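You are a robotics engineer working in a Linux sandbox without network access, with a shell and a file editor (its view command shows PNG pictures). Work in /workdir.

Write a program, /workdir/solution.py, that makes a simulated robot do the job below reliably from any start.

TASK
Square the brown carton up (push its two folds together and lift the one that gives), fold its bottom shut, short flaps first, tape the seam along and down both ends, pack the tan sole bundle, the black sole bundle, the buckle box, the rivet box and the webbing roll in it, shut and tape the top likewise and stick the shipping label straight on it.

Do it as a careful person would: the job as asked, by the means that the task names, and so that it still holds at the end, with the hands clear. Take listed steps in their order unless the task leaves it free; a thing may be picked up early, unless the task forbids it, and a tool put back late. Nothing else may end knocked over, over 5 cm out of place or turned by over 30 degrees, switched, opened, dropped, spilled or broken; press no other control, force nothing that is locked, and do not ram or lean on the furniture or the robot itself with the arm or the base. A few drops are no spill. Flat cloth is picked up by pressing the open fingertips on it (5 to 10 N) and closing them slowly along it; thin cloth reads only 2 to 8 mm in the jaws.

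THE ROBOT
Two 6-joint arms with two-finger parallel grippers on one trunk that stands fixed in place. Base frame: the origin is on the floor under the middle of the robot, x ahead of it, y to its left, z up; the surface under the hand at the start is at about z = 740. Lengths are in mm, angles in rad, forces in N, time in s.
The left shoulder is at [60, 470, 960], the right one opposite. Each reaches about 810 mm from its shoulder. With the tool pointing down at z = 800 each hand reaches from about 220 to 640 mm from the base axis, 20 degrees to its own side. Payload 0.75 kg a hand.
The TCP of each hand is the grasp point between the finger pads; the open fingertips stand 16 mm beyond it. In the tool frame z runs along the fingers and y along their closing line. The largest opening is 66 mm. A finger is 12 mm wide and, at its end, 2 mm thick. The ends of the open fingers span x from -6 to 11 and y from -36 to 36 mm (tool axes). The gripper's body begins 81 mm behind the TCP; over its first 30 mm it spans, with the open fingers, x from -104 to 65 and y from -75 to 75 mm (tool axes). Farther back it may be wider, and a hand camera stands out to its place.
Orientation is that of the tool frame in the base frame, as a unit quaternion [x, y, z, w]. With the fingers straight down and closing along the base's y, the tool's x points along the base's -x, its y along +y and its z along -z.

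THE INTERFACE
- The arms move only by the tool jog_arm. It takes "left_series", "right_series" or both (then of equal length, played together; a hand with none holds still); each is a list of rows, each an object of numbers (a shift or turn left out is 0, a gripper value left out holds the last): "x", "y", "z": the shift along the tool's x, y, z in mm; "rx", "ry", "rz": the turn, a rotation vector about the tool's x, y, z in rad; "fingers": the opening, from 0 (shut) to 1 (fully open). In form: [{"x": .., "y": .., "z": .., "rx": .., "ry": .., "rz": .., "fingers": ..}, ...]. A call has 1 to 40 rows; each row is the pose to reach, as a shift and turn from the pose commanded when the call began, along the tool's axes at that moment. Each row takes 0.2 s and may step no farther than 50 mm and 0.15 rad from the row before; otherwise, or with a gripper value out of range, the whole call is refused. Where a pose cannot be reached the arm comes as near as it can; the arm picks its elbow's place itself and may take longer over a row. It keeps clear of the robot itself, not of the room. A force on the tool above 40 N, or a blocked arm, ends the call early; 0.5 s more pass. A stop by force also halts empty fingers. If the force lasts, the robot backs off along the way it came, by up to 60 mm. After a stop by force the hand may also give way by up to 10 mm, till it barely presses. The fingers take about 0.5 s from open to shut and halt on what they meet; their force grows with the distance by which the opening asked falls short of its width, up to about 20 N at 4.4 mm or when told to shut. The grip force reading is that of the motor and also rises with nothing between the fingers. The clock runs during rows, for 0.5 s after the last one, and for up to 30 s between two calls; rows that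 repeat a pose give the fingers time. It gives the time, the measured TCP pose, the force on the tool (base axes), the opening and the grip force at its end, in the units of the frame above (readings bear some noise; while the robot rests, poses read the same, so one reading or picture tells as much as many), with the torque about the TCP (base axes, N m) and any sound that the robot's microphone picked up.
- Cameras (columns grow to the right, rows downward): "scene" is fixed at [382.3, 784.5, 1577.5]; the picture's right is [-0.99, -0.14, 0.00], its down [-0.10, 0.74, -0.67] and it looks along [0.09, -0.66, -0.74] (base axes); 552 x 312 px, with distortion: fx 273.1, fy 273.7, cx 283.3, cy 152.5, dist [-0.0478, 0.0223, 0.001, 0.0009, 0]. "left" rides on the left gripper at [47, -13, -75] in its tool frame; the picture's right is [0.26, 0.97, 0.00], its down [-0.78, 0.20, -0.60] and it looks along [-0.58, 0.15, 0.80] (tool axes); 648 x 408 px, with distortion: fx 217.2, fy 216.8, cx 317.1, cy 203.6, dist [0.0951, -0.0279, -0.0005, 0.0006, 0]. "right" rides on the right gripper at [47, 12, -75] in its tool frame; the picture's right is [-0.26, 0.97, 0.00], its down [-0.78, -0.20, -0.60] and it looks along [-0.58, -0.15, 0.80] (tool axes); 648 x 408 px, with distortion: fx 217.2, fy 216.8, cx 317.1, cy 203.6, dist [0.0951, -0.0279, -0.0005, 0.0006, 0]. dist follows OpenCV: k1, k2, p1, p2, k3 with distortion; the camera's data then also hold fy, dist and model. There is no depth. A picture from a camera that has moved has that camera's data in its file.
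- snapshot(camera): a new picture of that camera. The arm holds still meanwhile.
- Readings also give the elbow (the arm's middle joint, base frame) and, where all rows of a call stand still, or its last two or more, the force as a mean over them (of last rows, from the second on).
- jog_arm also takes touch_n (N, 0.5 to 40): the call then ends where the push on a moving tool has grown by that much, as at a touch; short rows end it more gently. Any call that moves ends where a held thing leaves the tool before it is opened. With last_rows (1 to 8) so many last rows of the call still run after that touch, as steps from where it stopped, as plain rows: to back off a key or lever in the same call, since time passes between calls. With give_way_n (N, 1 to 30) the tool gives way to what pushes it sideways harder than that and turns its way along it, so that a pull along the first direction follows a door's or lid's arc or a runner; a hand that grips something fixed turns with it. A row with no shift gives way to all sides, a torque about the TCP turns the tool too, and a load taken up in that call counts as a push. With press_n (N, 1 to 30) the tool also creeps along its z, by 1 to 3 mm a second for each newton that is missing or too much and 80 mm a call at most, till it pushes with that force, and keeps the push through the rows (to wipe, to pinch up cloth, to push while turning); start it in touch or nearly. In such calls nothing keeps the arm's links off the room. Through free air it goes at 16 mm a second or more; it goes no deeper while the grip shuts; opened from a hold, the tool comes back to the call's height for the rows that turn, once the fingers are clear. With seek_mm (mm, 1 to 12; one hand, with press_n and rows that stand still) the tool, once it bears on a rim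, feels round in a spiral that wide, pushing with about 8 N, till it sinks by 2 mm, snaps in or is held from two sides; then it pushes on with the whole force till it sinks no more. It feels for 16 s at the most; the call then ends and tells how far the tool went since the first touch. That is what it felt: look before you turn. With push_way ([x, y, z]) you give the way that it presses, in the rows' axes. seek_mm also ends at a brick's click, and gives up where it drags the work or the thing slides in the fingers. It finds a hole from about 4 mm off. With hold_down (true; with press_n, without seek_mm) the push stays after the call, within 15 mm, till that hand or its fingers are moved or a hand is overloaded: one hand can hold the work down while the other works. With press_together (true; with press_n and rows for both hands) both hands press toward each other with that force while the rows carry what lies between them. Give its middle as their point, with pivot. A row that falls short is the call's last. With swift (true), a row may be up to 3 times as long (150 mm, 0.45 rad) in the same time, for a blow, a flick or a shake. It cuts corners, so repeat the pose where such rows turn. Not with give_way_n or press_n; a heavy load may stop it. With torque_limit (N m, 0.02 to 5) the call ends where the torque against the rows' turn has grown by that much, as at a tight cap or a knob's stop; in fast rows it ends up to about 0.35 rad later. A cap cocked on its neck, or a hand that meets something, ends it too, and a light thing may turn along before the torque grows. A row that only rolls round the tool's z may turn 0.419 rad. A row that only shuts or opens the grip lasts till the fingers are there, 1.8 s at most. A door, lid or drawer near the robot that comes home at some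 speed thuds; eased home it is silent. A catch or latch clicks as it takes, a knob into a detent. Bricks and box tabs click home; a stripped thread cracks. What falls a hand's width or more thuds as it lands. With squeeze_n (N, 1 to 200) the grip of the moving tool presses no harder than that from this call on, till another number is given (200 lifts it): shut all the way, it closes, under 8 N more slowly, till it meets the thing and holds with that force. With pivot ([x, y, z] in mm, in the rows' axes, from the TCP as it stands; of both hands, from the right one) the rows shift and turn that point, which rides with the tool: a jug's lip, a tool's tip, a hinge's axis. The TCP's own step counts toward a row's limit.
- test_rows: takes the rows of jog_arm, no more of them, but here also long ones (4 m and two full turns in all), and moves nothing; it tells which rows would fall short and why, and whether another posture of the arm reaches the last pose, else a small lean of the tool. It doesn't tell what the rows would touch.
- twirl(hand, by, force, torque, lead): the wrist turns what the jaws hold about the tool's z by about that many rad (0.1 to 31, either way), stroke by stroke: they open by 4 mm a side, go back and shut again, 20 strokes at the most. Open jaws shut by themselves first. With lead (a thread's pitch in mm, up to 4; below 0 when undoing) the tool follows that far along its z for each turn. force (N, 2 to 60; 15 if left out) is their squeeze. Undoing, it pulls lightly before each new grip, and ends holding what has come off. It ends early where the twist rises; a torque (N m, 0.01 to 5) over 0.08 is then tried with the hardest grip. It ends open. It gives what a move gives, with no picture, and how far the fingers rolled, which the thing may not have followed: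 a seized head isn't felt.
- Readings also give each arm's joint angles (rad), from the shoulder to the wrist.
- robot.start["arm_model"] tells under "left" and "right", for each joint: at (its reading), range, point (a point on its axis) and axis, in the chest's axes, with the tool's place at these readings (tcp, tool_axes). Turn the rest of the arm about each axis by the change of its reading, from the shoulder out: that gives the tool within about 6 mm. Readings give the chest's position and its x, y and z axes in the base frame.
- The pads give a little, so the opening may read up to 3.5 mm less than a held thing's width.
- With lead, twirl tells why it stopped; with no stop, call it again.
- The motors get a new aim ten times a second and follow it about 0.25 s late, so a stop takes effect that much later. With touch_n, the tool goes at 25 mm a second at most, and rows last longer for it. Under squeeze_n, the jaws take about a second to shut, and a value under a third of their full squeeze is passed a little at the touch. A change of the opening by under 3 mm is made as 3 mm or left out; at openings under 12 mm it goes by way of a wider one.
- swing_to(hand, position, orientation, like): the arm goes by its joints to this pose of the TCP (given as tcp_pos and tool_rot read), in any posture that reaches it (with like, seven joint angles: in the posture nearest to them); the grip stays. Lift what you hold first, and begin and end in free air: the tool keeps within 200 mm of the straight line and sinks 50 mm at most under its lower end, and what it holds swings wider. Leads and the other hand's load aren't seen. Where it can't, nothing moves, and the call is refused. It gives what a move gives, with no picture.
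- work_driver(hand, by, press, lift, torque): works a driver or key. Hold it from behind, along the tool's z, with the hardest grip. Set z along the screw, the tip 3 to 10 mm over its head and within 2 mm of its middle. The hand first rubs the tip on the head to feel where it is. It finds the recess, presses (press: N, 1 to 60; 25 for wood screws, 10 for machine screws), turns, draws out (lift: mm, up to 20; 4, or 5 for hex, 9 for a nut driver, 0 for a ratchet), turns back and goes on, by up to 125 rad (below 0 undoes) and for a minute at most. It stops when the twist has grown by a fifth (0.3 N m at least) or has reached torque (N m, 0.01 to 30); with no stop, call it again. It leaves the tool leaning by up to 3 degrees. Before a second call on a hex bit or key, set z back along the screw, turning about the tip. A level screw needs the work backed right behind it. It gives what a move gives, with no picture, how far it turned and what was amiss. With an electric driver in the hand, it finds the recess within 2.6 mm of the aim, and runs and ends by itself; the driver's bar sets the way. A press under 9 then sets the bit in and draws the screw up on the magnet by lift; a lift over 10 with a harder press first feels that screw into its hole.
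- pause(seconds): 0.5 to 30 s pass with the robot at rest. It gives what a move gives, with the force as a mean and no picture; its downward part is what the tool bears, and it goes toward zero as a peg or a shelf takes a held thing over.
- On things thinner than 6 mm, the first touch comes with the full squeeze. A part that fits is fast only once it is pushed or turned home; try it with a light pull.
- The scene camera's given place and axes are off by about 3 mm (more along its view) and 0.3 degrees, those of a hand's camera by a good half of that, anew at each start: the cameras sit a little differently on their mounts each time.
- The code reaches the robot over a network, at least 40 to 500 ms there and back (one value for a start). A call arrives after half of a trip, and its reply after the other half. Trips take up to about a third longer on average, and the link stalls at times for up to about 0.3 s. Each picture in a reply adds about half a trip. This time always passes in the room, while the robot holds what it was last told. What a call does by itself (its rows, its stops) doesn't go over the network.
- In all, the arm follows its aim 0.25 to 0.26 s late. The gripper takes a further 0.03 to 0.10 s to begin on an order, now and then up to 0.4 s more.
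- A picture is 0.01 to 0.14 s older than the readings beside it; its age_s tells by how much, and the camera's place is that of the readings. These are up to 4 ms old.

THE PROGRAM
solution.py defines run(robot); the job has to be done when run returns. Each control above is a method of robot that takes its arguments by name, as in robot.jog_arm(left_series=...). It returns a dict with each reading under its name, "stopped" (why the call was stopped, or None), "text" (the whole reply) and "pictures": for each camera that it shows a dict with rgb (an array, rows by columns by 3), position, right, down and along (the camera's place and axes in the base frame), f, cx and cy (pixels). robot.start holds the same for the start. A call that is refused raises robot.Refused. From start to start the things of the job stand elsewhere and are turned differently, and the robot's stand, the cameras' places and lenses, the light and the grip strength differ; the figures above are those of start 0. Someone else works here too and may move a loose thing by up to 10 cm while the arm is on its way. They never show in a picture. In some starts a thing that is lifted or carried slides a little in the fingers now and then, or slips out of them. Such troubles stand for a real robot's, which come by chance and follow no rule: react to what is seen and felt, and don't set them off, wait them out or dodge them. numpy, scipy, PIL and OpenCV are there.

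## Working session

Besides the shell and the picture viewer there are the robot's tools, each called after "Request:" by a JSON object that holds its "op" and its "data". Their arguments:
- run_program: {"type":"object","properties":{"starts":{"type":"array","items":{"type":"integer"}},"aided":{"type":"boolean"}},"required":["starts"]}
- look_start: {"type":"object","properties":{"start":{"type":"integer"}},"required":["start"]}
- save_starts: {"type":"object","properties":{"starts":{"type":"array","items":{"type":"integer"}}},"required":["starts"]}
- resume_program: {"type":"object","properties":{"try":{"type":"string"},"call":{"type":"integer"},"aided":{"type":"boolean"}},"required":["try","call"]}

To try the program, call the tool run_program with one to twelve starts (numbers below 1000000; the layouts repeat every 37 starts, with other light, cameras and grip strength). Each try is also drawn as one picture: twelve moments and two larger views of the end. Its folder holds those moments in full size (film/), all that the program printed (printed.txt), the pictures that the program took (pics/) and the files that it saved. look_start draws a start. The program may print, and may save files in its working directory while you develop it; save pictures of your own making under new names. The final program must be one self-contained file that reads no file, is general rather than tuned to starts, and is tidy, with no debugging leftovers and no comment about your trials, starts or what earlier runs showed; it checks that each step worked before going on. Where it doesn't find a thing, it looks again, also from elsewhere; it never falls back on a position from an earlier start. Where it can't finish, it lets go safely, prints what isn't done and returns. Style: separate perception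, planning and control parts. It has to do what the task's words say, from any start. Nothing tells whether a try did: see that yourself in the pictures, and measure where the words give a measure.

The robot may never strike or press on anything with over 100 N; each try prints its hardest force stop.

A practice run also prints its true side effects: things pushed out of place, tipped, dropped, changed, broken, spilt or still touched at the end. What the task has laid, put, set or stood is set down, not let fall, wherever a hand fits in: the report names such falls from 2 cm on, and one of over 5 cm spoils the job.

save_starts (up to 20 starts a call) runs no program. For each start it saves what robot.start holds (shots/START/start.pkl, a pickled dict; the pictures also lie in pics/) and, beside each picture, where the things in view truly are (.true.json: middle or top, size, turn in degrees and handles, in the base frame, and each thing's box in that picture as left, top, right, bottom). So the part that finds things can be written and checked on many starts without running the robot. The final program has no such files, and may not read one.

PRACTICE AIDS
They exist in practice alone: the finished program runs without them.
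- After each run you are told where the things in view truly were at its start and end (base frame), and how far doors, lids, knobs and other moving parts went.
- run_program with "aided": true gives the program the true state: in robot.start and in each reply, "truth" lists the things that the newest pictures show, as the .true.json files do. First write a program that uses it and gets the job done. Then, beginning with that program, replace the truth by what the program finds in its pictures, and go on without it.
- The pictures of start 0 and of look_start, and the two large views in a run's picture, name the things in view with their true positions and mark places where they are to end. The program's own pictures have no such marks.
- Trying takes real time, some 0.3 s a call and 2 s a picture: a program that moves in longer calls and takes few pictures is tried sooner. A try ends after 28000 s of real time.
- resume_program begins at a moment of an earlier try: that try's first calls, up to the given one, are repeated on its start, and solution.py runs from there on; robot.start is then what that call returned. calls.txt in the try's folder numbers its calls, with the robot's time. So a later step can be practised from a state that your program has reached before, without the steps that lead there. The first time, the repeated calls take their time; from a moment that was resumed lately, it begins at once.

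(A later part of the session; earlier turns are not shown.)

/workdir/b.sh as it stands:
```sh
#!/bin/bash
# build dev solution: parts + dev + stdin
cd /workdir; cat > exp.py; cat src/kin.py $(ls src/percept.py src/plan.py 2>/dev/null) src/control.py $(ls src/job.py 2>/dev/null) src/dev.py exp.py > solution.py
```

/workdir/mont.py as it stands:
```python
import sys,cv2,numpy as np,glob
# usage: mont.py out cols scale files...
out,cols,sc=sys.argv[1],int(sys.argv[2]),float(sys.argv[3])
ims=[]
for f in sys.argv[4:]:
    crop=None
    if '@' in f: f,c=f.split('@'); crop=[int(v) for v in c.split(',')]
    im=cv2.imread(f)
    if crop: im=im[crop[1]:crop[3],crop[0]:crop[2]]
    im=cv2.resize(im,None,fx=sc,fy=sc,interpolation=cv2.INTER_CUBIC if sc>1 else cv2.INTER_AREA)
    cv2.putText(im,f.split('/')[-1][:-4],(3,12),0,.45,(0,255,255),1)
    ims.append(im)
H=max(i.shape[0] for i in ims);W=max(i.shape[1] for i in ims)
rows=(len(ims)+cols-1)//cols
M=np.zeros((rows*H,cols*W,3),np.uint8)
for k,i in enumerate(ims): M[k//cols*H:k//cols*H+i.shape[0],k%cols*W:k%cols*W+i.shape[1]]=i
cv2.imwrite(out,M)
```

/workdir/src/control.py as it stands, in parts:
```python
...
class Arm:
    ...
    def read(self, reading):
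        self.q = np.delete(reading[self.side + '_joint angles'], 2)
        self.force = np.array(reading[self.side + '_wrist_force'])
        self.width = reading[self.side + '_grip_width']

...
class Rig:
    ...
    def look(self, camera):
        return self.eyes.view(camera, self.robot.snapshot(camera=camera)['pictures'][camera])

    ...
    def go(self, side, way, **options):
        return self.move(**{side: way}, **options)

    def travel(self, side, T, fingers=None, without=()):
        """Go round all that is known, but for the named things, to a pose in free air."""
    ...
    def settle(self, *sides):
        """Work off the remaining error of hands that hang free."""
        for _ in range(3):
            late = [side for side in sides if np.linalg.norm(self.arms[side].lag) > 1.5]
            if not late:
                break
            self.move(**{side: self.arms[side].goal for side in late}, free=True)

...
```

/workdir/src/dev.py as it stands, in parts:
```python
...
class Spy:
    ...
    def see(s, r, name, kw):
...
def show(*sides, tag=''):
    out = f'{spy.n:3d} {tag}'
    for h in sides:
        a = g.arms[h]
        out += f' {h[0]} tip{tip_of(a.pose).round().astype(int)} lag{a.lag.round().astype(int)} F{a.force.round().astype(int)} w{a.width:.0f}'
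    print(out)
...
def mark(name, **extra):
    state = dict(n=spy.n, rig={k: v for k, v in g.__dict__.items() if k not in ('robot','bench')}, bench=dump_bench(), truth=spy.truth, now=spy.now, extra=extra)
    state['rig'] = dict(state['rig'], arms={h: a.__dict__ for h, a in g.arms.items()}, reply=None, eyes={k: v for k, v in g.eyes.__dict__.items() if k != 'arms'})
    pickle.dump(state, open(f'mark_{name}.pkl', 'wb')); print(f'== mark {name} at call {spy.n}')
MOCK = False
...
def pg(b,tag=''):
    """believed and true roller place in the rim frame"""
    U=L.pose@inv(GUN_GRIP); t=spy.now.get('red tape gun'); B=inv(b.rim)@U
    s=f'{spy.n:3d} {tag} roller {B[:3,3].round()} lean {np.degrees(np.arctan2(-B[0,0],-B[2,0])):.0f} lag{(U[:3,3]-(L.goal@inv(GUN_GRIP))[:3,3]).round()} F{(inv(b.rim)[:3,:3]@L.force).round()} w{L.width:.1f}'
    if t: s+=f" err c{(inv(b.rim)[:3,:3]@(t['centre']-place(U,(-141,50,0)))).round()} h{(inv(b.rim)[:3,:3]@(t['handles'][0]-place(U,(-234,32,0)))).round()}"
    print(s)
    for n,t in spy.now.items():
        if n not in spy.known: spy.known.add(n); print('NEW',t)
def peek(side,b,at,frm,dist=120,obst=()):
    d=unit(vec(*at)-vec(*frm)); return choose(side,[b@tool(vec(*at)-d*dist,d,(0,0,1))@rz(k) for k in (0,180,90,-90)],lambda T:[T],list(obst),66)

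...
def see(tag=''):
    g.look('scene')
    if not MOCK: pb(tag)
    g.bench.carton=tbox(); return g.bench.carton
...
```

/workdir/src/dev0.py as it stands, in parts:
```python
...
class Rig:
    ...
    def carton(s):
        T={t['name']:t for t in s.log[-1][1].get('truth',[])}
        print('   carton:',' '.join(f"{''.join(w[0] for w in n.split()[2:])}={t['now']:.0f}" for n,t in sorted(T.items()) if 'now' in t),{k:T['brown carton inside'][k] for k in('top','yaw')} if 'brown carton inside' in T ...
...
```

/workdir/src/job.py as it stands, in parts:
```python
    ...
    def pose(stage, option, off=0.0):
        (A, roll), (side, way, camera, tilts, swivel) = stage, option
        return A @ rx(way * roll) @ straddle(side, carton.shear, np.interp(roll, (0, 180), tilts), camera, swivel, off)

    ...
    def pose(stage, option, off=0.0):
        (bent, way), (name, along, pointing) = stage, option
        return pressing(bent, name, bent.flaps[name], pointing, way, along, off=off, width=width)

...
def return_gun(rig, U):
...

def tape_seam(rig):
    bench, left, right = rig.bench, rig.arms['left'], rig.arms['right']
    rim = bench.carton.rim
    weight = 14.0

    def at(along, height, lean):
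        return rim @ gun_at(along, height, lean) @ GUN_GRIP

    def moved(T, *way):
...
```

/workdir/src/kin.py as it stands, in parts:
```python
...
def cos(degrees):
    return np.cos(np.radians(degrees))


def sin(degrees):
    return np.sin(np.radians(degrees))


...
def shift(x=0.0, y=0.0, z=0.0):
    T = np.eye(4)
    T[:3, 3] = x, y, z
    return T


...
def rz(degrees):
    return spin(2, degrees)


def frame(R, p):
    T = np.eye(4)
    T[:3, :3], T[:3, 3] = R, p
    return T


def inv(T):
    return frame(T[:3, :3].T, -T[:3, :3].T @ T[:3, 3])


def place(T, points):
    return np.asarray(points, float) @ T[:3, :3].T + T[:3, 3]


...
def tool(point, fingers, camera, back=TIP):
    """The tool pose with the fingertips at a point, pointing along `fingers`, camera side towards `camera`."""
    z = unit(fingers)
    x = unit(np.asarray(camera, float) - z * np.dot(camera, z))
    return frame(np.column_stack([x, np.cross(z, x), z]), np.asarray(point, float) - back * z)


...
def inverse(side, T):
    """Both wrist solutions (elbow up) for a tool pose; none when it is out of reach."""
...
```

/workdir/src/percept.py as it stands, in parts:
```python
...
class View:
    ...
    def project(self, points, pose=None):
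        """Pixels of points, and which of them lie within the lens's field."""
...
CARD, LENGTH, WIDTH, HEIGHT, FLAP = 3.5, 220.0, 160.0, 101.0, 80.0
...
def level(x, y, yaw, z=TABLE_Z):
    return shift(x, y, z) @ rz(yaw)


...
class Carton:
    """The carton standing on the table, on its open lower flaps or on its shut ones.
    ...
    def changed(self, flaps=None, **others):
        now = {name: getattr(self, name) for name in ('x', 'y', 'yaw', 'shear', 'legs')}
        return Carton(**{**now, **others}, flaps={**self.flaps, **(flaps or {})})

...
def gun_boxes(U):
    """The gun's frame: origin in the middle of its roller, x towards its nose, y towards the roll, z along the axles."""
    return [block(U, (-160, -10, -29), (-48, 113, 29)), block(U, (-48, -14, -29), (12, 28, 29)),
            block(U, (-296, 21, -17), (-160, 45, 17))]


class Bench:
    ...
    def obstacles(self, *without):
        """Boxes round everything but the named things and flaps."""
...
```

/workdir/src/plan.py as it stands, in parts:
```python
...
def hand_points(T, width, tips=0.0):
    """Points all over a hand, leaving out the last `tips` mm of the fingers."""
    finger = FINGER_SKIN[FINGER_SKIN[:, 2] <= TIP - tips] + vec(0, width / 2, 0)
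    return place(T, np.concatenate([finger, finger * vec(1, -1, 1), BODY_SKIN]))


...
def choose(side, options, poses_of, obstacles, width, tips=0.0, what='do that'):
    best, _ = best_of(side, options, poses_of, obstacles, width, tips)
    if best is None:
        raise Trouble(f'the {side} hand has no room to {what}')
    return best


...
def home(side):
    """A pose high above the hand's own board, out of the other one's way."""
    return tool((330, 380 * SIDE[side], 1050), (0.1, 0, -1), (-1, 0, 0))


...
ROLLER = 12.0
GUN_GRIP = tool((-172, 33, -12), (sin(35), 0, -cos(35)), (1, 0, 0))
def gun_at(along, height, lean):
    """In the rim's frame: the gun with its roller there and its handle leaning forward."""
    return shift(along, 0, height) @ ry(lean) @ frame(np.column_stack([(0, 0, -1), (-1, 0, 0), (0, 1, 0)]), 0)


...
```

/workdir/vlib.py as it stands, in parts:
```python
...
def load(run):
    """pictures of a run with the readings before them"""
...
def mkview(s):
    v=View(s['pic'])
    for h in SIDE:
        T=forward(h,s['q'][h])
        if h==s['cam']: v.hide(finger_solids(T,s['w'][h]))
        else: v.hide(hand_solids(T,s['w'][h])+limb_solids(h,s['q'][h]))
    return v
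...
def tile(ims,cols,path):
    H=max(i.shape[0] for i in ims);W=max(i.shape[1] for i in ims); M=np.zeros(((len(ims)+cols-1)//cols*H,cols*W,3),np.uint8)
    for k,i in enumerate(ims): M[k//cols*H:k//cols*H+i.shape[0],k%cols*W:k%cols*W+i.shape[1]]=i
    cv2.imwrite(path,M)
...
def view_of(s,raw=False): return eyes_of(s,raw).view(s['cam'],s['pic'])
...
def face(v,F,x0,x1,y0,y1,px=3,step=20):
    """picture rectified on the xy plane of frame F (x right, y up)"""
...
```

View /workdir/v/m.png

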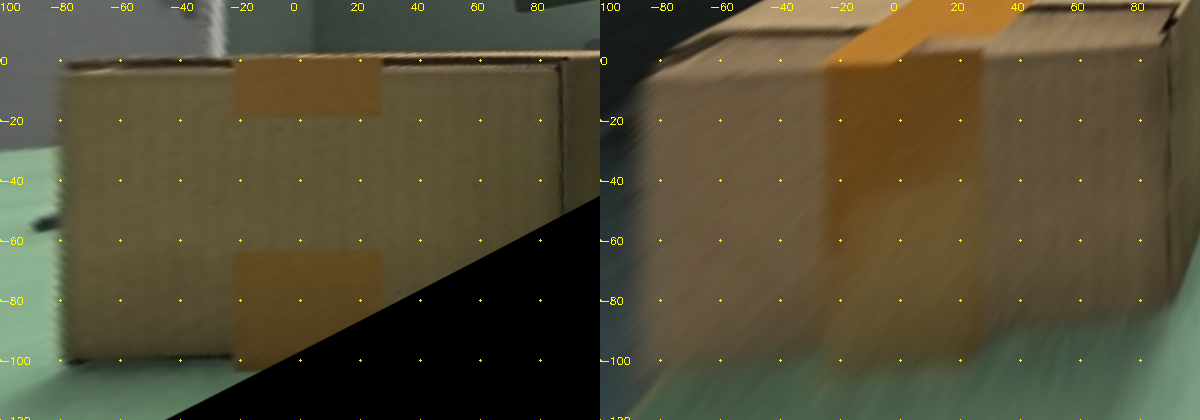

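```bash
cd /workdir && cat > t5.py <<'E'
from vlib import *
P={(s['n'],s['cam']):s for s in load('066_start1')}
ims=[]
for n in (579,581):
    s=P[n,'left']; v=view_of(s); t=s['truth']['red tape gun']; U=level(*t['centre'][:2],t['yaw'],778)@shift(141,-50,0)
    ims.append(face(v,U@shift(z=27),-170,40,-40,125,3.5,10 if 0 else 20))
tile(ims,2,'v/m.png')
E
python3 t5.py; ls runs/04[78]_start1/*.png runs/053_start1/*.png runs/054_start1/*.png| tr '\n' ' ' | sed 's#runs/##g; s#_start1##g'
```

```text
047/film.png 047/p000_scene.png 047/p206_left.png 047/p210_left.png 047/p213_left.png 047/p215_left.png 047/p217_left.png 047/p219_left.png 047/p220_scene.png 048/film.png 048/p000_scene.png 048/p221_scene.png 048/p227_right.png 048/p229_scene.png 048/p231_scene.png 048/p232_right.png 048/p238_scene.png 048/p239_left.png 048/p242_scene.png 048/p243_left.png 048/p245_scene.png 048/p246_left.png 048/p249_scene.png 048/p251_scene.png 048/p252_left.png 053/film.png 053/p000_left.png 053/p240_scene.png 053/p246_scene.png 053/p249_scene.png 053/p252_right.png 053/p254_right.png 053/p256_right.png 053/p257_scene.png 054/film.png 054/p000_left.png 054/p240_scene.png 054/p249_scene.png 054/p253_right.png 054/p260_scene.png 054/p265_scene.png 054/p269_scene.png 
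```

View /workdir/v/m.png

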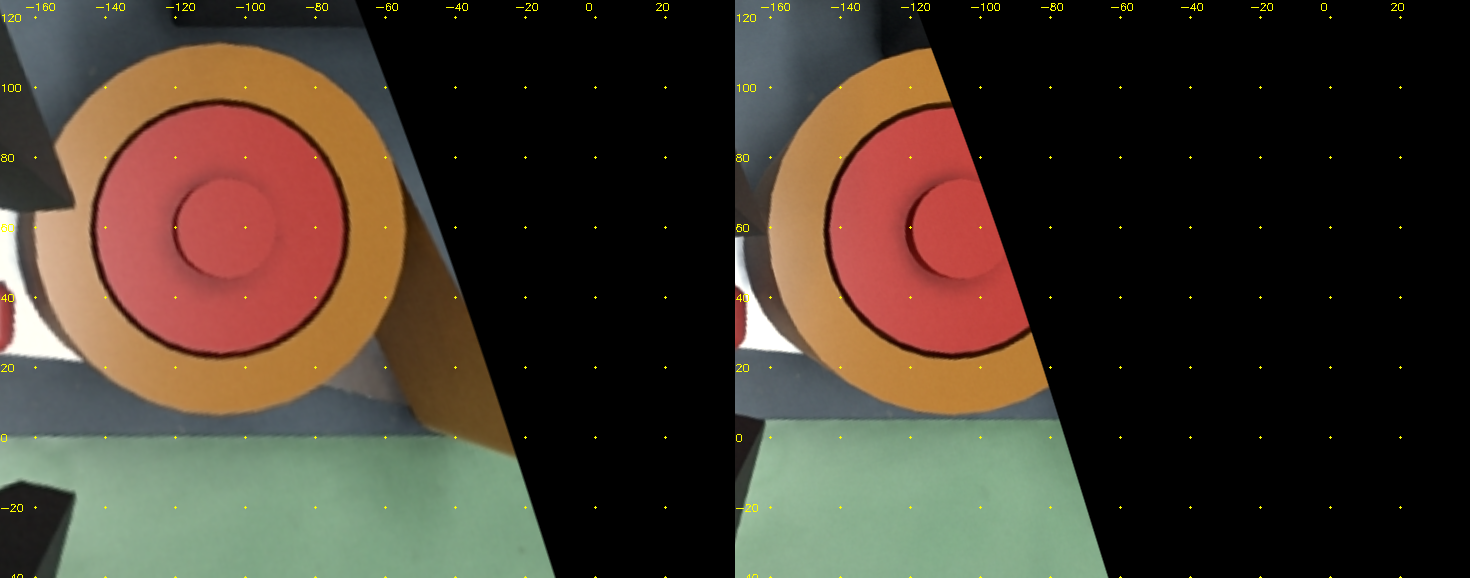

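```bash
cd /workdir && cat > t5.py <<'E'
from vlib import *
ims=[]
for run in ('018_start1','066_start1','047_start1','055_start1'):
  for s in load(run):
    if s['cam']!='left' or 'red tape gun' not in s['truth']: continue
    t=s['truth']['red tape gun']
    if abs(t['centre'][2]-778)>2: continue
    v=view_of(s) if run!='018_start1' else mkview(s); U=level(*t['centre'][:2],t['yaw'],778)@shift(141,-50,0)
    p,ok=v.project(place(U,[(0,10,27)])); 
    if ok[0] and 20<p[0,0]<630 and 20<p[0,1]<390 and v.hidden[int(p[0,1]),int(p[0,0])]==0:
        print(run,s['n'],p,place(inv(U),v.pose[:3,3]))
        ims.append(face(v,U@shift(z=27),-70,40,-40,60,4,10 if 0 else 20))
ims=ims[:6]
tile(ims,3,'v/m.png')
E
python3 t5.py; python3 mont.py v/m2.png 2 1 runs/053_start1/p25[246]_right.png runs/054_start1/p253_right.png
```

```text
018_start1 9 [[561.8 138.1]] [-163.9 -123.1  182.8]
018_start1 16 [[320.7 180.1]] [-339.   -42.7  153.4]
018_start1 19 [[336.5  79.6]] [-124.7   86.   269.7]
066_start1 657 [[157.3 110.8]] [-306.   184.1  123.3]
047_start1 206 [[268.6 228.7]] [-195.9   19.9  222.3]
```

View /workdir/v/m.png

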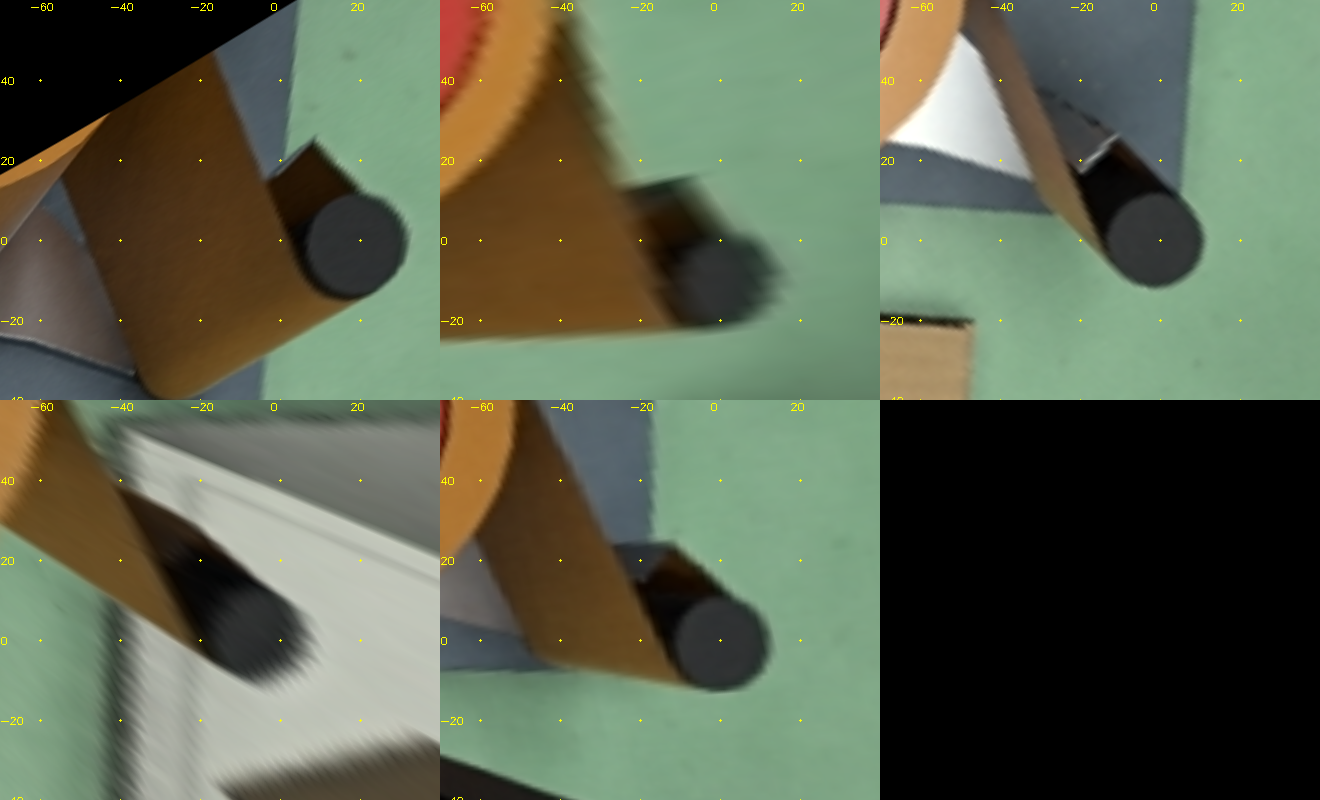

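View /workdir/v/m2.png

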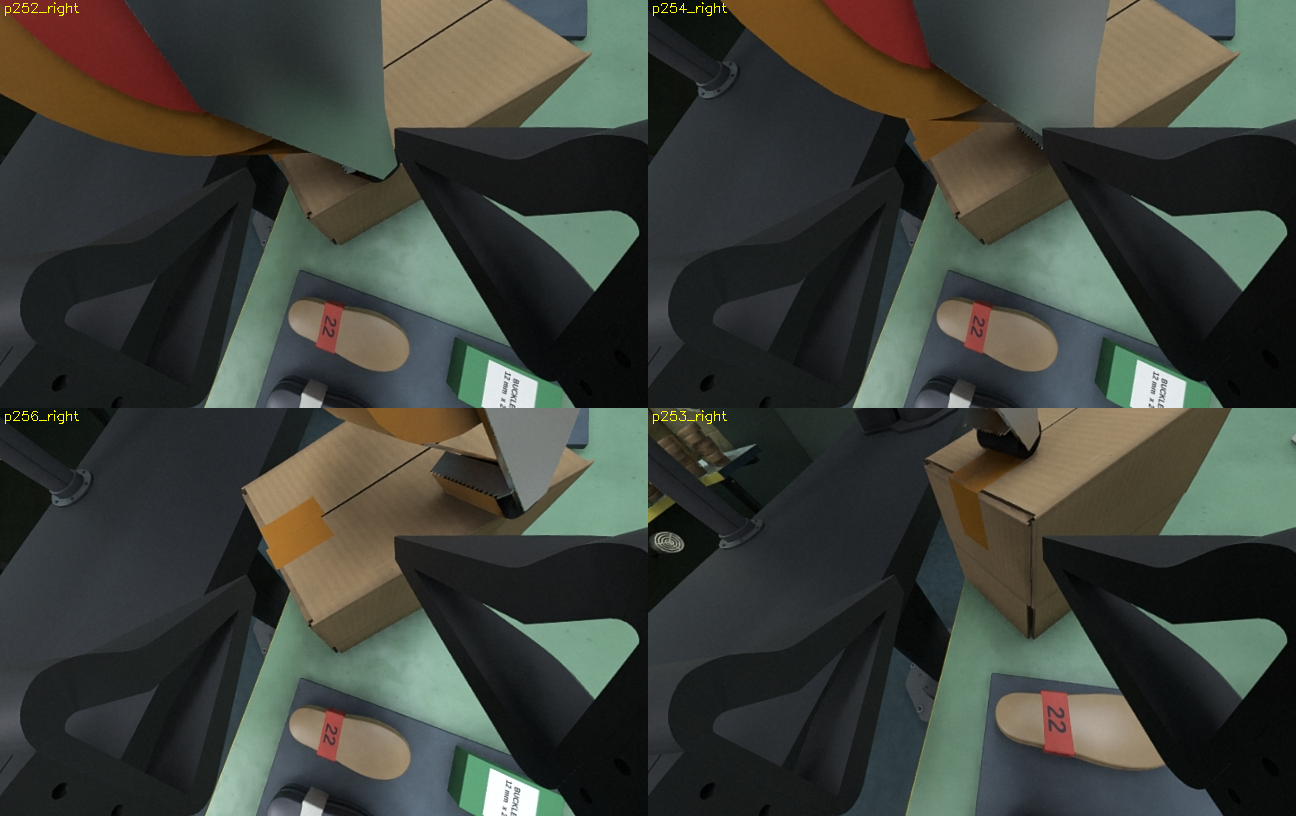

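```bash
cd /workdir && cat > t5.py <<'E'
from vlib import *
exec(open('src/plan.py').read())
for legs in (True,False):
  for yaw in (38,44,48):
    b=Carton(386,-18,yaw,90,legs)
    for lean in (57,65,75,85):
        T=b.rim@gun_at(125.5,-76,lean)@GUN_GRIP; f=inverse('left',T)
        print(legs,yaw,lean,np.degrees(f[0]).round() if f else None,hand_points(T,22)[:,2].min().round())
E
python3 t5.py
```

```text
True 38 57 [ 15.  42.  70.  80.  63. -43.] 921.0
True 38 65 [ 13.  48.  65.  84.  67. -40.] 893.0
True 38 75 [ 12.  56.  59.  89.  72. -36.] 857.0
True 38 85 [ 10.  64.  53.  94.  77. -31.] 820.0
True 44 57 [ 15.  34.  84.  86.  57. -50.] 921.0
True 44 65 [ 12.  40.  81.  89.  62. -48.] 893.0
True 44 75 [ 10.  47.  77.  94.  69. -46.] 857.0
True 44 85 [  9.  55.  73.  99.  74. -42.] 820.0
True 48 57 [ 14.  30.  92.  90.  54. -54.] 921.0
True 48 65 [ 12.  35.  90.  94.  60. -53.] 893.0
True 48 75 [  9.  42.  87.  98.  67. -51.] 857.0
True 48 85 [  8.  50.  83. 103.  73. -48.] 820.0
False 38 57 [ 15.  49.  72.  85.  61. -54.] 843.0
False 38 65 [ 13.  56.  65.  87.  67. -49.] 815.0
False 38 75 [ 12.  65.  56.  91.  72. -43.] 779.0
False 38 85 [ 10.  75.  46.  95.  77. -35.] 742.0
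False 44 57 [ 15.  43.  85.  92.  57. -62.] 843.0
False 44 65 [ 12.  49.  81.  94.  63. -59.] 815.0
False 44 75 [ 10.  57.  74.  97.  69. -53.] 779.0
False 44 85 [  9.  66.  67. 100.  75. -48.] 742.0
False 48 57 [ 14.  39.  94.  98.  54. -67.] 843.0
False 48 65 [ 12.  45.  90.  99.  61. -64.] 815.0
False 48 75 [  9.  53.  84. 102.  68. -60.] 779.0
False 48 85 [  8.  61.  78. 104.  74. -55.] 742.0
```

```bash
cd /workdir && python3 - <<'E'
s=open('src/job.py').read()
i=s.index('def tape_seam(rig):')
s=s[:i]+'''class Taping:
    """Runs the gun up the right end, along the seam and down the left end while the right hand holds the carton."""

    WALL, TOP, WEIGHT = LENGTH / 2 + CARD + ROLLER, ROLLER + 2.5, 16.0

    def __init__(self, rig):
        self.rig, self.bench, self.grip = rig, rig.bench, GUN_GRIP

    @property
    def rim(self):
        return self.bench.carton.rim

    def at(self, along, height, lean):
        return self.rim @ gun_at(along, height, lean) @ self.grip

    def moved(self, T, *way):
        return shift(*self.rim[:3, :3] @ way) @ T

    def roll(self, stations, speed, forward=0.0, up=0.0):
        """Take the roller through (along, height, lean) with a push; returns what was heard."""
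        self.rig.go('left', [self.at(*station) for station in stations], speed=speed,
                    push={'left': self.rim[:3, :3] @ (forward, 0, up)})
        MOCK or pg(self.bench.carton)
        return self.rig.reply['text']

    def hold(self, T):
        self.rig.go('right', self.moved(T, 0, 0, 12), speed=40)
        self.rig.go('right', T, speed=30)
        self.rig.go('right', T, push={'right': (0, 0, -self.WEIGHT)})

    def lift(self, *way):
        T = self.rig.arms['right'].goal
        self.rig.go('right', self.moved(T, 0, 0, 8), speed=40, push={'right': (0, 0, 0)})
        self.rig.go('right', self.moved(T, *way))

    def prepare(self):
        rig, bench = self.rig, self.bench
        ahead = self.rim @ shift(70, 0, 5) @ rz(42) @ tool((0, 0, 0), (sin(42), 0, -cos(42)), (1, 0, 0))
        rig.travel('right', self.moved(ahead, 0, 0, 70), 66)
        rig.settle('right'); rig.look('right')
        self.hold(ahead)
        bench.carton = bench.carton.changed(dict.fromkeys(bench.carton.flaps, 90.0))
        rig.look('right'); see('held'); show('right')
        rig.travel('left', self.at(-150, -42, 0))
        rig.go('left', self.at(-138, -42, 0), speed=40, free=True)
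        rig.settle('left'); rig.look('left'); see('wall'); MOCK or pg(bench.carton)

    def up(self):
        self.roll([(-self.WALL, -42, 0)], 20)
        self.roll([(-self.WALL, -42, 0)], 20, 9)
        self.roll([(-self.WALL, -20, 0)], 30, 9, 2)
        self.roll([(-self.WALL, 2, 0)], 30, 6, 2)
        self.roll([(-121, 12, 2), (-112, 17, 4)], 25, 2)
        self.roll([(-104, 15, 5)], 25, 0, -9)
        self.roll([(-70, self.TOP, 5)], 30, 0, -10); see('top')

    def along(self):
        beside = self.rim @ tool((-20, -62, 3), (sin(25), sin(35), -cos(42)), (1, 0, 0))
        passing = [box for along in (-75, -20, 40) for box in gun_boxes(self.rim @ gun_at(along, 14, 8))]
        beside = choose('right', [beside @ rz(turn) for turn in (0, 180, 90, -90)], lambda T: [T],
                        self.bench.obstacles() + passing, 0, 20)
        self.lift(10, -120, 25)
        self.rig.travel('right', self.moved(beside, 0, -30, 50), 0)
        self.hold(beside); see('beside')
        self.roll([(0, self.TOP, 10), (90, self.TOP, 35)], 50, 0, -9)
        self.roll([(108, self.TOP, 60)], 30, 0, -8)
'''
open('src/job.py','w').write(s)
E
./b.sh <<'E'
RESUME=('066_start1','wall')
def main():
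    spy.known=set(spy.truth); B=g.bench; b=see(); U=level(459,312,0,778)@shift(141,-50,0)
    t=Taping(g); t.up(); t.along(); mark('far')
    t.roll([(122,8,68)],25,0,-5)
    t.roll([(126,-6,70)],25,0,-2)
    t.roll([(125.5,-10,70)],25,-11,-1)
    for h in (-32,-54,-76): t.roll([(125.5,h,70)],25,-11,-1)
    see('down'); mark('down')
    t.roll([(125.5,-76,52)],30,-4,0)
    for lean in (46,42,38,34,28):
        if 'snap' in t.roll([(127+0.4*max(0,44-lean),-76,lean)],20,-1,0): break
    g.go('left',t.moved(L.goal,25,0,0),speed=40,push={'left':(0,0,0)}); t.lift(0,-30,50); see('cut')
    g.travel('right',home('right'),66)
    return_gun(g,U); b=see()
    g.travel('left',peek('left',b.rim,(115,0,-25),(230,150,40),130,B.obstacles()),66); g.look('left'); mark('taped')
E
python3 mock.py 1 2>&1| tail
```

```text
== mark far at call 624
== mark down at call 631
{'name': 'red tape gun', 'centre': [261.0, -159.0, 943.0], 'size': [307.0, 125.0, 58.0], 'yaw': -15.0, 'tilt': 91, 'foot_top_z': [789.0, 1098.0], 'handles': [[271.0, -146.0, 1037.0]]}
== mark taped at call 653
```

Request:
{"op": "resume_program", "data": {"try": "runs/066_start1", "call": 606, "aided": true}}

```text
start 1: the program ran to its end; ended at 1171 s after 49 calls; force stops 0; side effects: none; picture: runs/067_start1/film.png
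truly, at the start (base frame, mm): tan sole bundle middle [405.0, -250.0, 768.0], turned -87.0 degrees; brown carton inside top [395.0, 100.0, 823.0], turned -90.0 degrees; black sole bundle middle [405.0, -340.0, 768.0], turned -87.0 degrees; buckle box middle [560.0, -242.0, 767.0], turned -94.0 degrees; rivet box middle [560.0, -320.0, 765.0], turned -94.0 degrees; webbing roll middle [545.0, -403.0, 761.0], turned -90.0 degrees; shipping label middle [525.0, 460.0, 824.0], turned -90.0 degrees; brown carton right bottom flap middle [353.0, -90.0, 745.0], turned to -0.0 degrees (shut 90.0, open 0.0); brown carton back bottom flap middle [349.0, -60.0, 751.0], turned to 0.0 degrees (shut 90.0, open 0.0); brown carton back wall middle [440.0, -60.0, 751.0], turned to 178.0 degrees (shut 90.0, open 0.0); sample board middle [470.0, -325.0, 744.0], turned -90.0 degrees; brown carton left bottom flap middle [353.0, 130.0, 748.0], turned to 0.0 degrees (shut 90.0, open 0.0); brown carton front bottom flap middle [349.0, 100.0, 742.0], turned to 0.0 degrees (shut 90.0, open 0.0); brown carton back top flap middle [531.0, -60.0, 751.0], turned to 0.0 degrees (shut 90.0, open 0.0); brown carton left wall middle [440.0, 130.0, 748.0], turned to 2.0 degrees (shut 90.0, open 0.0); brown carton left top flap middle [527.0, 130.0, 748.0], turned to 0.0 degrees (shut 90.0, open 0.0)
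truly, at the end (base frame, mm): brown carton middle [448.0, -71.0, 792.0], turned -132.0 degrees; shipping label middle [525.0, 460.0, 824.0], turned -90.0 degrees; red tape gun middle [461.0, 312.0, 778.0], turned -1.0 degrees; brown carton left wall middle [460.0, 65.0, 792.0], turned to 88.4 degrees (shut 90.0, open 0.0); brown carton left top flap middle [434.0, 34.0, 839.0], turned to 90.0 degrees (shut 90.0, open 0.0); brown carton back top flap middle [353.0, 7.0, 843.0], turned to 90.2 degrees (shut 90.0, open 0.0); brown carton back wall middle [323.0, 34.0, 792.0], turned to 91.6 degrees (shut 90.0, open 0.0); tape and label board middle [460.0, 385.0, 744.0], turned -90.0 degrees; brown carton front top flap middle [418.0, -44.0, 843.0], turned to 90.3 degrees (shut 90.0, open 0.0); brown carton right top flap middle [337.0, -71.0, 839.0], turned to 90.0 degrees (shut 90.0, open 0.0); label feeder middle [551.0, 460.0, 786.0], turned -90.0 degrees; brown carton right wall middle [311.0, -102.0, 792.0], turned to 88.4 degrees (shut 90.0, open 0.0); sample board middle [470.0, -325.0, 744.0], turned -90.0 degrees; carton leaflet middle [840.0, 20.0, 873.0], turned -90.0 degrees
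truly, parts that move: brown carton right bottom flap turns from 90 (shut) to 0 (open) degrees: -0 at the start, -0 to -0 on the way, -0 at the end; brown carton back bottom flap turns from 90 (shut) to 0 (open) degrees: 0 at the start, 0 to 0 on the way, 0 at the end; brown carton back wall turns from 90 (shut) to 0 (open) degrees: 178 at the start, 91.5 to 178 on the way, 91.6 at the end; brown carton left bottom flap turns from 90 (shut) to 0 (open) degrees: 0 at the start, 0 to 89.7 on the way, 89.7 at the end; brown carton front bottom flap turns from 90 (shut) to 0 (open) degrees: 0 at the start, 0 to 0 on the way, 0 at the end; brown carton back top flap turns from 90 (shut) to 0 (open) degrees: 0 at the start, 0 to 90.3 on the way, 90.2 at the end; brown carton left wall turns from 90 (shut) to 0 (open) degrees: 2 at the start, 2 to 88.5 on the way, 88.4 at the end; brown carton left top flap turns from 90 (shut) to 0 (open) degrees: 0 at the start, 0 to 90 on the way, 90 at the end
  13.] lean 6 lag[-1.  2. -2.] F[-4. -6.  0.] w21.8 err c[-1.  1.  1.] h[-2. -1.  2.]
   !!614 heard: rip
614  roller [-78.   4.  13.] lean 6 lag[-8. -3. -1.] F[-4. -6.  1.] w21.8 err c[ 0. -1.  2.] h[-1. -1.  2.]
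615 top box 386,-18,792 h48 sh92 tilt0 f90 l90 b90 r90 legs [90, 90]
622 beside box 386,-18,792 h48 sh92 tilt0 f90 l90 b90 r90 legs [90, 90]
   !!623 heard: rip, rip, rip, rip
623  roller [91.  1. 14.] lean 34 lag[-1.  2. -1.] F[-2.  5.  0.] w21.8 err c[-0.  1.  1.] h[-1. -0.  2.]
   !!624 heard: rip
624  roller [110.   2.  12.] lean 58 lag[ 0.  3. -2.] F[-3.  5.  1.] w21.8 err c[-1.  0.  2.] h[-2. -1.  2.]
== mark far at call 624
625  roller [127.   3.   1.] lean 66 lag[ 0.  6. -7.] F[-3.  5. -2.] w21.8 err c[-1.  1.  2.] h[-1. -1.  3.]
626  roller [129.  -0.  -6.] lean 69 lag[2. 2. 0.] F[-3.  4. -2.] w21.8 err c[-1.  0.  2.] h[-1. -1.  3.]
   !!627 heard: rip
627  roller [121.  -1.  -1.] lean 69 lag[-3. -4.  9.] F[ 7.  1. -2.] w22.3 err c[-2.  1. -1.] h[-3. -1.  6.]
   !!628 heard: rip
628  roller [117.   1. -25.] lean 70 lag[-6. -6.  7.] F[ 4.  5. -1.] w22.9 err c[ 0.  2. -2.] h[-2. -3.  8.]
   !!629 heard: rip, snap, rip
629  roller [117.   1. -47.] lean 69 lag[-6. -6.  7.] F[ 3.  5. -1.] w22.9 err c[-1.  2. -1.] h[-3. -3.  9.]
   !!630 heard: rip
630  roller [117.   0. -69.] lean 69 lag[-6. -6.  7.] F[ 4.  4. -1.] w22.9 err c[-1.  2. -2.] h[-3. -3.  8.]
631 down box 386,-18,792 h48 sh92 tilt0 f90 l90 b90 r90 legs [90, 90]
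== mark down at call 631
632  roller [112.  -2. -70.] lean 53 lag[ -7. -12.   6.] F[ 2. -6. -6.] w22.9 err c[ 0.  2. -2.] h[-5. -4.  8.]
633  roller [125.  -3. -73.] lean 46 lag[ 0. -4.  3.] F[ 2. -5. -7.] w22.9 err c[ 2.  2. -2.] h[-6. -4.  7.]
634  roller [125.  -3. -72.] lean 42 lag[ 0. -4.  4.] F[ 2. -5. -7.] w22.9 err c[ 1.  2. -2.] h[-6. -4.  7.]
635  roller [130.  -3. -72.] lean 38 lag[ 3. -1.  4.] F[ 3. -6. -5.] w22.9 err c[ 1.  2. -1.] h[-7. -4.  7.]
636  roller [135.  -4. -70.] lean 34 lag[6. 0. 6.] F[ 3. -5. -6.] w22.9 err c[ 1.  2. -1.] h[-7. -3.  6.]
637  roller [142.  -6. -68.] lean 28 lag[10.  2.  8.] F[ 5. -6. -3.] w22.9 err c[ 2.  2. -1.] h[-7. -4.  5.]
641 cut box 386,-19,792 h48 sh92 tilt0 f90 l90 b90 r90 legs [90, 90]
   !!643 heard: snap
{'name': 'red tape gun', 'centre': [461.0, 312.0, 778.0], 'size': [307.0, 125.0, 58.0], 'yaw': -1.0, 'tilt': 0, 'foot_top_z': [749.0, 807.0], 'handles': [[367.0, 295.0, 778.0]]}
652  box 385,-19,792 h48 sh92 tilt0 f90 l90 b90 r90 legs [90, 90]
== mark taped at call 655
```

```bash
cd /workdir && cat > t5.py <<'E'
from vlib import *
s=load(sys.argv[1]+'_start1')[-1]
b=Carton(386,-18,48,92,False)
v=view_of(s); F=b.rim@shift(113.5,0,0)@frame(np.column_stack([(0,1,0),(0,0,1),(1,0,0)]),0)
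a=face(v,F,-60,60,-110,20,4)
a=np.clip((a.astype(float)-40)*2.2,0,255).astype(np.uint8)
tile([a],1,'v/m.png')
E
python3 t5.py 067; head -12 runs/067_start1/printed.txt
```

```text
607  box 386,-18,792 h48 sh92 tilt0 f90 l90 b90 r90 legs [90, 90]
608  roller [-127.   -1.  -41.] lean 0 lag[-0. -2.  1.] F[-7. -7. -4.] w21.8 err c[-1. -1.  3.] h[-2.  1.  4.]
   !!609 heard: rip
609  roller [-113.   -6.  -38.] lean -1 lag[13.  6.  4.] F[-9. -6. -5.] w22.6 err c[-3. -1.  3.] h[3. 1. 2.]
   !!610 heard: rip
610  roller [-109.   -6.  -16.] lean -1 lag[15.  8.  4.] F[-6. -1. -7.] w22.6 err c[-3. -1.  3.] h[5. 0. 2.]
611  roller [-103.  -10.   11.] lean -2 lag[22. 10.  9.] F[-2. -0. -6.] w22.6 err c[-4. -1.  2.] h[ 3. -1.  2.]
612  roller [-101.   -4.   20.] lean 3 lag[10.  5.  3.] F[-6. -6. -3.] w21.8 err c[-1.  1.  1.] h[-2. -0.  1.]
   !!613 heard: rip
613  roller [-104.    2.   13.] lean 6 lag[-1.  2. -2.] F[-4. -6.  0.] w21.8 err c[-1.  1.  1.] h[-2. -1.  2.]
   !!614 heard: rip
614  roller [-78.   4.  13.] lean 6 lag[-8. -3. -1.] F[-4. -6.  1.] w21.8 err c[ 0. -1.  2.] h[-1. -1.  2.]
```

View /workdir/v/m.png

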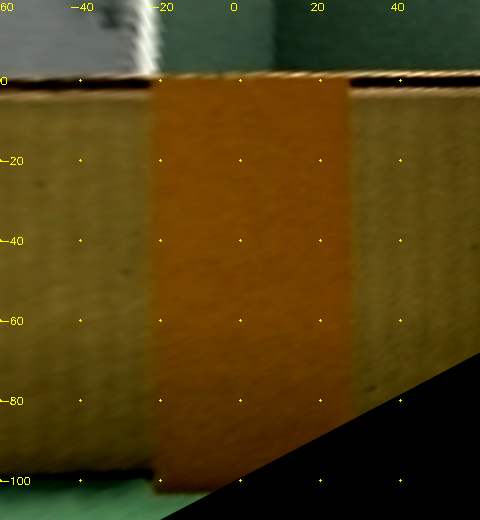

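```bash
cd /workdir && python3 - <<'E'
s=open('src/dev.py').read()
s=s.replace("""h{(inv(b.rim)[:3,:3]@(t['handles'][0]-place(U,(-234,32,0)))).round()}\"""","""h{(inv(b.rim)[:3,:3]@(t['handles'][0]-place(U,(-234,32,0)))).round()}"
    if t:
        c,h=(place(inv(b.rim),p) for p in (t['centre'],t['handles'][0])); d=h-c; l=np.degrees(np.arctan2(d[0],d[2])-np.arctan2(18,93))
        s=s[:s.index(' err')]+f" TRUE {(c-gun_at(0,0,l)[:3,:3]@(-141,50,0)).round()} lean {l:.0f}\"""")
open('src/dev.py','w').write(s)
E
./b.sh <<'E'
RESUME=('067_start1','far')
def main():
    spy.known=set(spy.truth); B=g.bench; b=see(); U=level(459,312,0,778)@shift(141,-50,0)
    t=Taping(g); pg(b)
    t.roll([(120,10,74)],25,0,-5)
    t.roll([(125,0,78)],25,-3,-3)
    t.roll([(125.5,-6,78)],25,-9,-1)
    for h in range(-12,-70,-7):
        if 'snap' in t.roll([(125.5,h,78)],25,-9,-1): break
    g.go('left',t.moved(L.goal,25,0,0),speed=40,push={'left':(0,0,0)}); t.lift(0,-30,50); see('cut')
    g.travel('right',home('right'),66)
    return_gun(g,U); b=see()
    g.travel('left',peek('left',b.rim,(115,0,-25),(230,150,40),130,B.obstacles()),66); g.look('left'); mark('taped')
E
python3 mock.py 1 2>&1| tail -4
```

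```text
625  roller [110.   2.  12.] lean 58 lag[ 0.  3. -2.] F[-3.  5.  1.] w21.8 TRUE [111.   1.  13.] lean 58
{'name': 'red tape gun', 'centre': [520.0, 135.0, 973.0], 'size': [307.0, 125.0, 58.0], 'yaw': -133.0, 'tilt': 90, 'foot_top_z': [840.0, 1106.0], 'handles': [[580.0, 199.0, 1007.0]]}
== mark taped at call 654
```

Request:
{"op": "resume_program", "data": {"try": "runs/067_start1", "call": 624, "aided": true}}

```text
start 1: the program ran to its end; ended at 1170 s after 32 calls; force stops 0; side effects: none; picture: runs/068_start1/film.png
truly, at the start (base frame, mm): tan sole bundle middle [405.0, -250.0, 768.0], turned -87.0 degrees; brown carton inside top [395.0, 100.0, 823.0], turned -90.0 degrees; black sole bundle middle [405.0, -340.0, 768.0], turned -87.0 degrees; buckle box middle [560.0, -242.0, 767.0], turned -94.0 degrees; rivet box middle [560.0, -320.0, 765.0], turned -94.0 degrees; webbing roll middle [545.0, -403.0, 761.0], turned -90.0 degrees; shipping label middle [525.0, 460.0, 824.0], turned -90.0 degrees; brown carton right bottom flap middle [353.0, -90.0, 745.0], turned to -0.0 degrees (shut 90.0, open 0.0); brown carton back bottom flap middle [349.0, -60.0, 751.0], turned to 0.0 degrees (shut 90.0, open 0.0); brown carton back wall middle [440.0, -60.0, 751.0], turned to 178.0 degrees (shut 90.0, open 0.0); sample board middle [470.0, -325.0, 744.0], turned -90.0 degrees; brown carton left bottom flap middle [353.0, 130.0, 748.0], turned to 0.0 degrees (shut 90.0, open 0.0); brown carton front bottom flap middle [349.0, 100.0, 742.0], turned to 0.0 degrees (shut 90.0, open 0.0); brown carton back top flap middle [531.0, -60.0, 751.0], turned to 0.0 degrees (shut 90.0, open 0.0); brown carton left wall middle [440.0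, 130.0, 748.0], turned to 2.0 degrees (shut 90.0, open 0.0); brown carton left top flap middle [527.0, 130.0, 748.0], turned to 0.0 degrees (shut 90.0, open 0.0)
truly, at the end (base frame, mm): brown carton middle [448.0, -71.0, 792.0], turned -132.0 degrees; shipping label middle [525.0, 460.0, 824.0], turned -90.0 degrees; red tape gun middle [460.0, 312.0, 778.0], turned 0.0 degrees; brown carton left wall middle [460.0, 65.0, 792.0], turned to 88.5 degrees (shut 90.0, open 0.0); brown carton left top flap middle [434.0, 34.0, 839.0], turned to 90.0 degrees (shut 90.0, open 0.0); brown carton back top flap middle [353.0, 8.0, 843.0], turned to 90.2 degrees (shut 90.0, open 0.0); brown carton back wall middle [323.0, 35.0, 792.0], turned to 91.5 degrees (shut 90.0, open 0.0); tape and label board middle [460.0, 385.0, 744.0], turned -90.0 degrees; brown carton front top flap middle [418.0, -44.0, 843.0], turned to 90.3 degrees (shut 90.0, open 0.0); brown carton right top flap middle [337.0, -71.0, 839.0], turned to 90.0 degrees (shut 90.0, open 0.0); label feeder middle [551.0, 460.0, 786.0], turned -90.0 degrees; brown carton right wall middle [311.0, -102.0, 792.0], turned to 88.5 degrees (shut 90.0, open 0.0); sample board middle [470.0, -325.0, 744.0], turned -90.0 degrees; carton leaflet middle [840.0, 20.0, 873.0], turned -90.0 degrees
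truly, parts that move: brown carton right bottom flap turns from 90 (shut) to 0 (open) degrees: -0 at the start, -0 to -0 on the way, -0 at the end; brown carton back bottom flap turns from 90 (shut) to 0 (open) degrees: 0 at the start, 0 to 0 on the way, 0 at the end; brown carton back wall turns from 90 (shut) to 0 (open) degrees: 178 at the start, 91.5 to 178 on the way, 91.5 at the end; brown carton left bottom flap turns from 90 (shut) to 0 (open) degrees: 0 at the start, 0 to 89.7 on the way, 89.7 at the end; brown carton front bottom flap turns from 90 (shut) to 0 (open) degrees: 0 at the start, 0 to 0 on the way, 0 at the end; brown carton back top flap turns from 90 (shut) to 0 (open) degrees: 0 at the start, 0 to 90.3 on the way, 90.2 at the end; brown carton left wall turns from 90 (shut) to 0 (open) degrees: 2 at the start, 2 to 88.5 on the way, 88.5 at the end; brown carton left top flap turns from 90 (shut) to 0 (open) degrees: 0 at the start, 0 to 90 on the way, 90 at the end
625  box 386,-18,792 h48 sh92 tilt0 f90 l90 b90 r90 legs [90, 90]
625  roller [110.   2.  12.] lean 58 lag[ 0.  3. -2.] F[-3.  5.  1.] w21.8 TRUE [111.   1.  13.] lean 58
626  roller [124.   2.   2.] lean 72 lag[ 1.  4. -8.] F[-4.  5. -2.] w21.8 TRUE [124.   1.   4.] lean 71
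627  roller [124.  -1.   4.] lean 77 lag[ 0. -2.  4.] F[-1.  5. -1.] w21.8 TRUE [122.  -1.   5.] lean 77
628  roller [121.  -3.   5.] lean 78 lag[-1. -5. 11.] F[3. 5. 1.] w21.8 TRUE [121.  -1.   6.] lean 77
629  roller [121.  -4.   5.] lean 78 lag[-0. -6. 17.] F[3. 5. 2.] w21.8 TRUE [121.  -2.   4.] lean 77
630  roller [121.  -6.   5.] lean 79 lag[ 1. -7. 24.] F[4. 5. 5.] w21.8 TRUE [122.  -3.   5.] lean 78
631  roller [122.  -7.   2.] lean 80 lag[ 3. -7. 28.] F[5. 4. 6.] w21.8 TRUE [121.  -3.   6.] lean 80
632  roller [123.  -8.  -4.] lean 80 lag[ 4. -7. 29.] F[5. 3. 6.] w22.3 TRUE [121.  -3.   7.] lean 83
633  roller [125.  -9.  -9.] lean 80 lag[ 6. -6. 31.] F[5. 3. 5.] w22.6 TRUE [121.  -4.   5.] lean 84
634  roller [127.  -9. -16.] lean 80 lag[ 7. -5. 31.] F[5. 2. 7.] w23.5 TRUE [122.  -4.   4.] lean 86
635  roller [127. -11. -18.] lean 81 lag[ 9. -6. 36.] F[4. 3. 7.] w23.8 TRUE [120.  -5.   6.] lean 88
636  roller [127. -12. -22.] lean 81 lag[10. -7. 39.] F[5. 1. 9.] w24.4 TRUE [121.  -6.   5.] lean 89
637  roller [128. -13. -29.] lean 81 lag[11. -6. 39.] F[6. 2. 7.] w25.2 TRUE [121.  -7.   6.] lean 92
   !!638 heard: rip
641 cut box 386,-18,792 h48 sh92 tilt0 f90 l90 b90 r90 legs [90, 90]
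   !!643 heard: snap
{'name': 'red tape gun', 'centre': [460.0, 312.0, 778.0], 'size': [307.0, 125.0, 58.0], 'yaw': 0.0, 'tilt': 0, 'foot_top_z': [749.0, 807.0], 'handles': [[367.0, 295.0, 778.0]]}
653  box 385,-18,792 h48 sh92 tilt0 f90 l90 b90 r90 legs [90, 90]
== mark taped at call 656
```

```bash
cd /workdir && python3 t5.py 068; head -8 runs/068_start1/printed.txt
```

```text
625  box 386,-18,792 h48 sh92 tilt0 f90 l90 b90 r90 legs [90, 90]
625  roller [110.   2.  12.] lean 58 lag[ 0.  3. -2.] F[-3.  5.  1.] w21.8 TRUE [111.   1.  13.] lean 58
626  roller [124.   2.   2.] lean 72 lag[ 1.  4. -8.] F[-4.  5. -2.] w21.8 TRUE [124.   1.   4.] lean 71
627  roller [124.  -1.   4.] lean 77 lag[ 0. -2.  4.] F[-1.  5. -1.] w21.8 TRUE [122.  -1.   5.] lean 77
628  roller [121.  -3.   5.] lean 78 lag[-1. -5. 11.] F[3. 5. 1.] w21.8 TRUE [121.  -1.   6.] lean 77
629  roller [121.  -4.   5.] lean 78 lag[-0. -6. 17.] F[3. 5. 2.] w21.8 TRUE [121.  -2.   4.] lean 77
630  roller [121.  -6.   5.] lean 79 lag[ 1. -7. 24.] F[4. 5. 5.] w21.8 TRUE [122.  -3.   5.] lean 78
631  roller [122.  -7.   2.] lean 80 lag[ 3. -7. 28.] F[5. 4. 6.] w21.8 TRUE [121.  -3.   6.] lean 80
```

View /workdir/v/m.png

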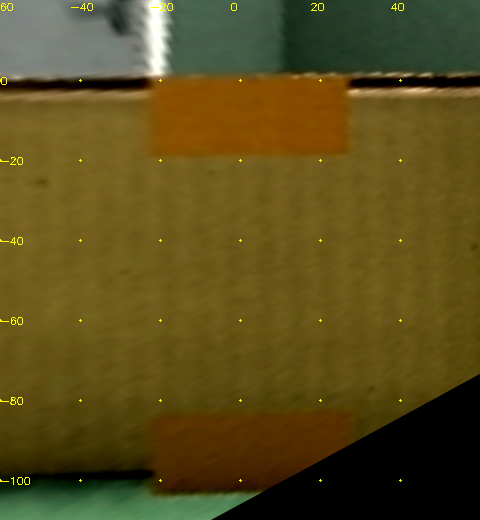

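```bash
cd /workdir && ./b.sh <<'E'
RESUME=('067_start1','far')
def main():
    spy.known=set(spy.truth); B=g.bench; b=see(); U=level(459,312,0,778)@shift(141,-50,0)
    t=Taping(g); pg(b)
    t.roll([(120,11,74)],25,0,-5)
    t.roll([(127,4,78),(127,-10,78)],25,0,0)
    t.roll([(125.5,-12,78)],25,-9,-2)
    for h in range(-18,-70,-6):
        if 'snap' in t.roll([(125.5,h,78)],25,-9,-2): break
    g.go('left',t.moved(L.goal,25,0,0),speed=40,push={'left':(0,0,0)}); t.lift(0,-30,50); see('cut')
    g.travel('right',home('right'),66)
    return_gun(g,U); b=see()
    g.travel('left',peek('left',b.rim,(115,0,-25),(230,150,40),130,B.obstacles()),66); g.look('left'); mark('taped')
E
python3 mock.py 1 2>&1| tail -1
```

```text
== mark taped at call 654
```

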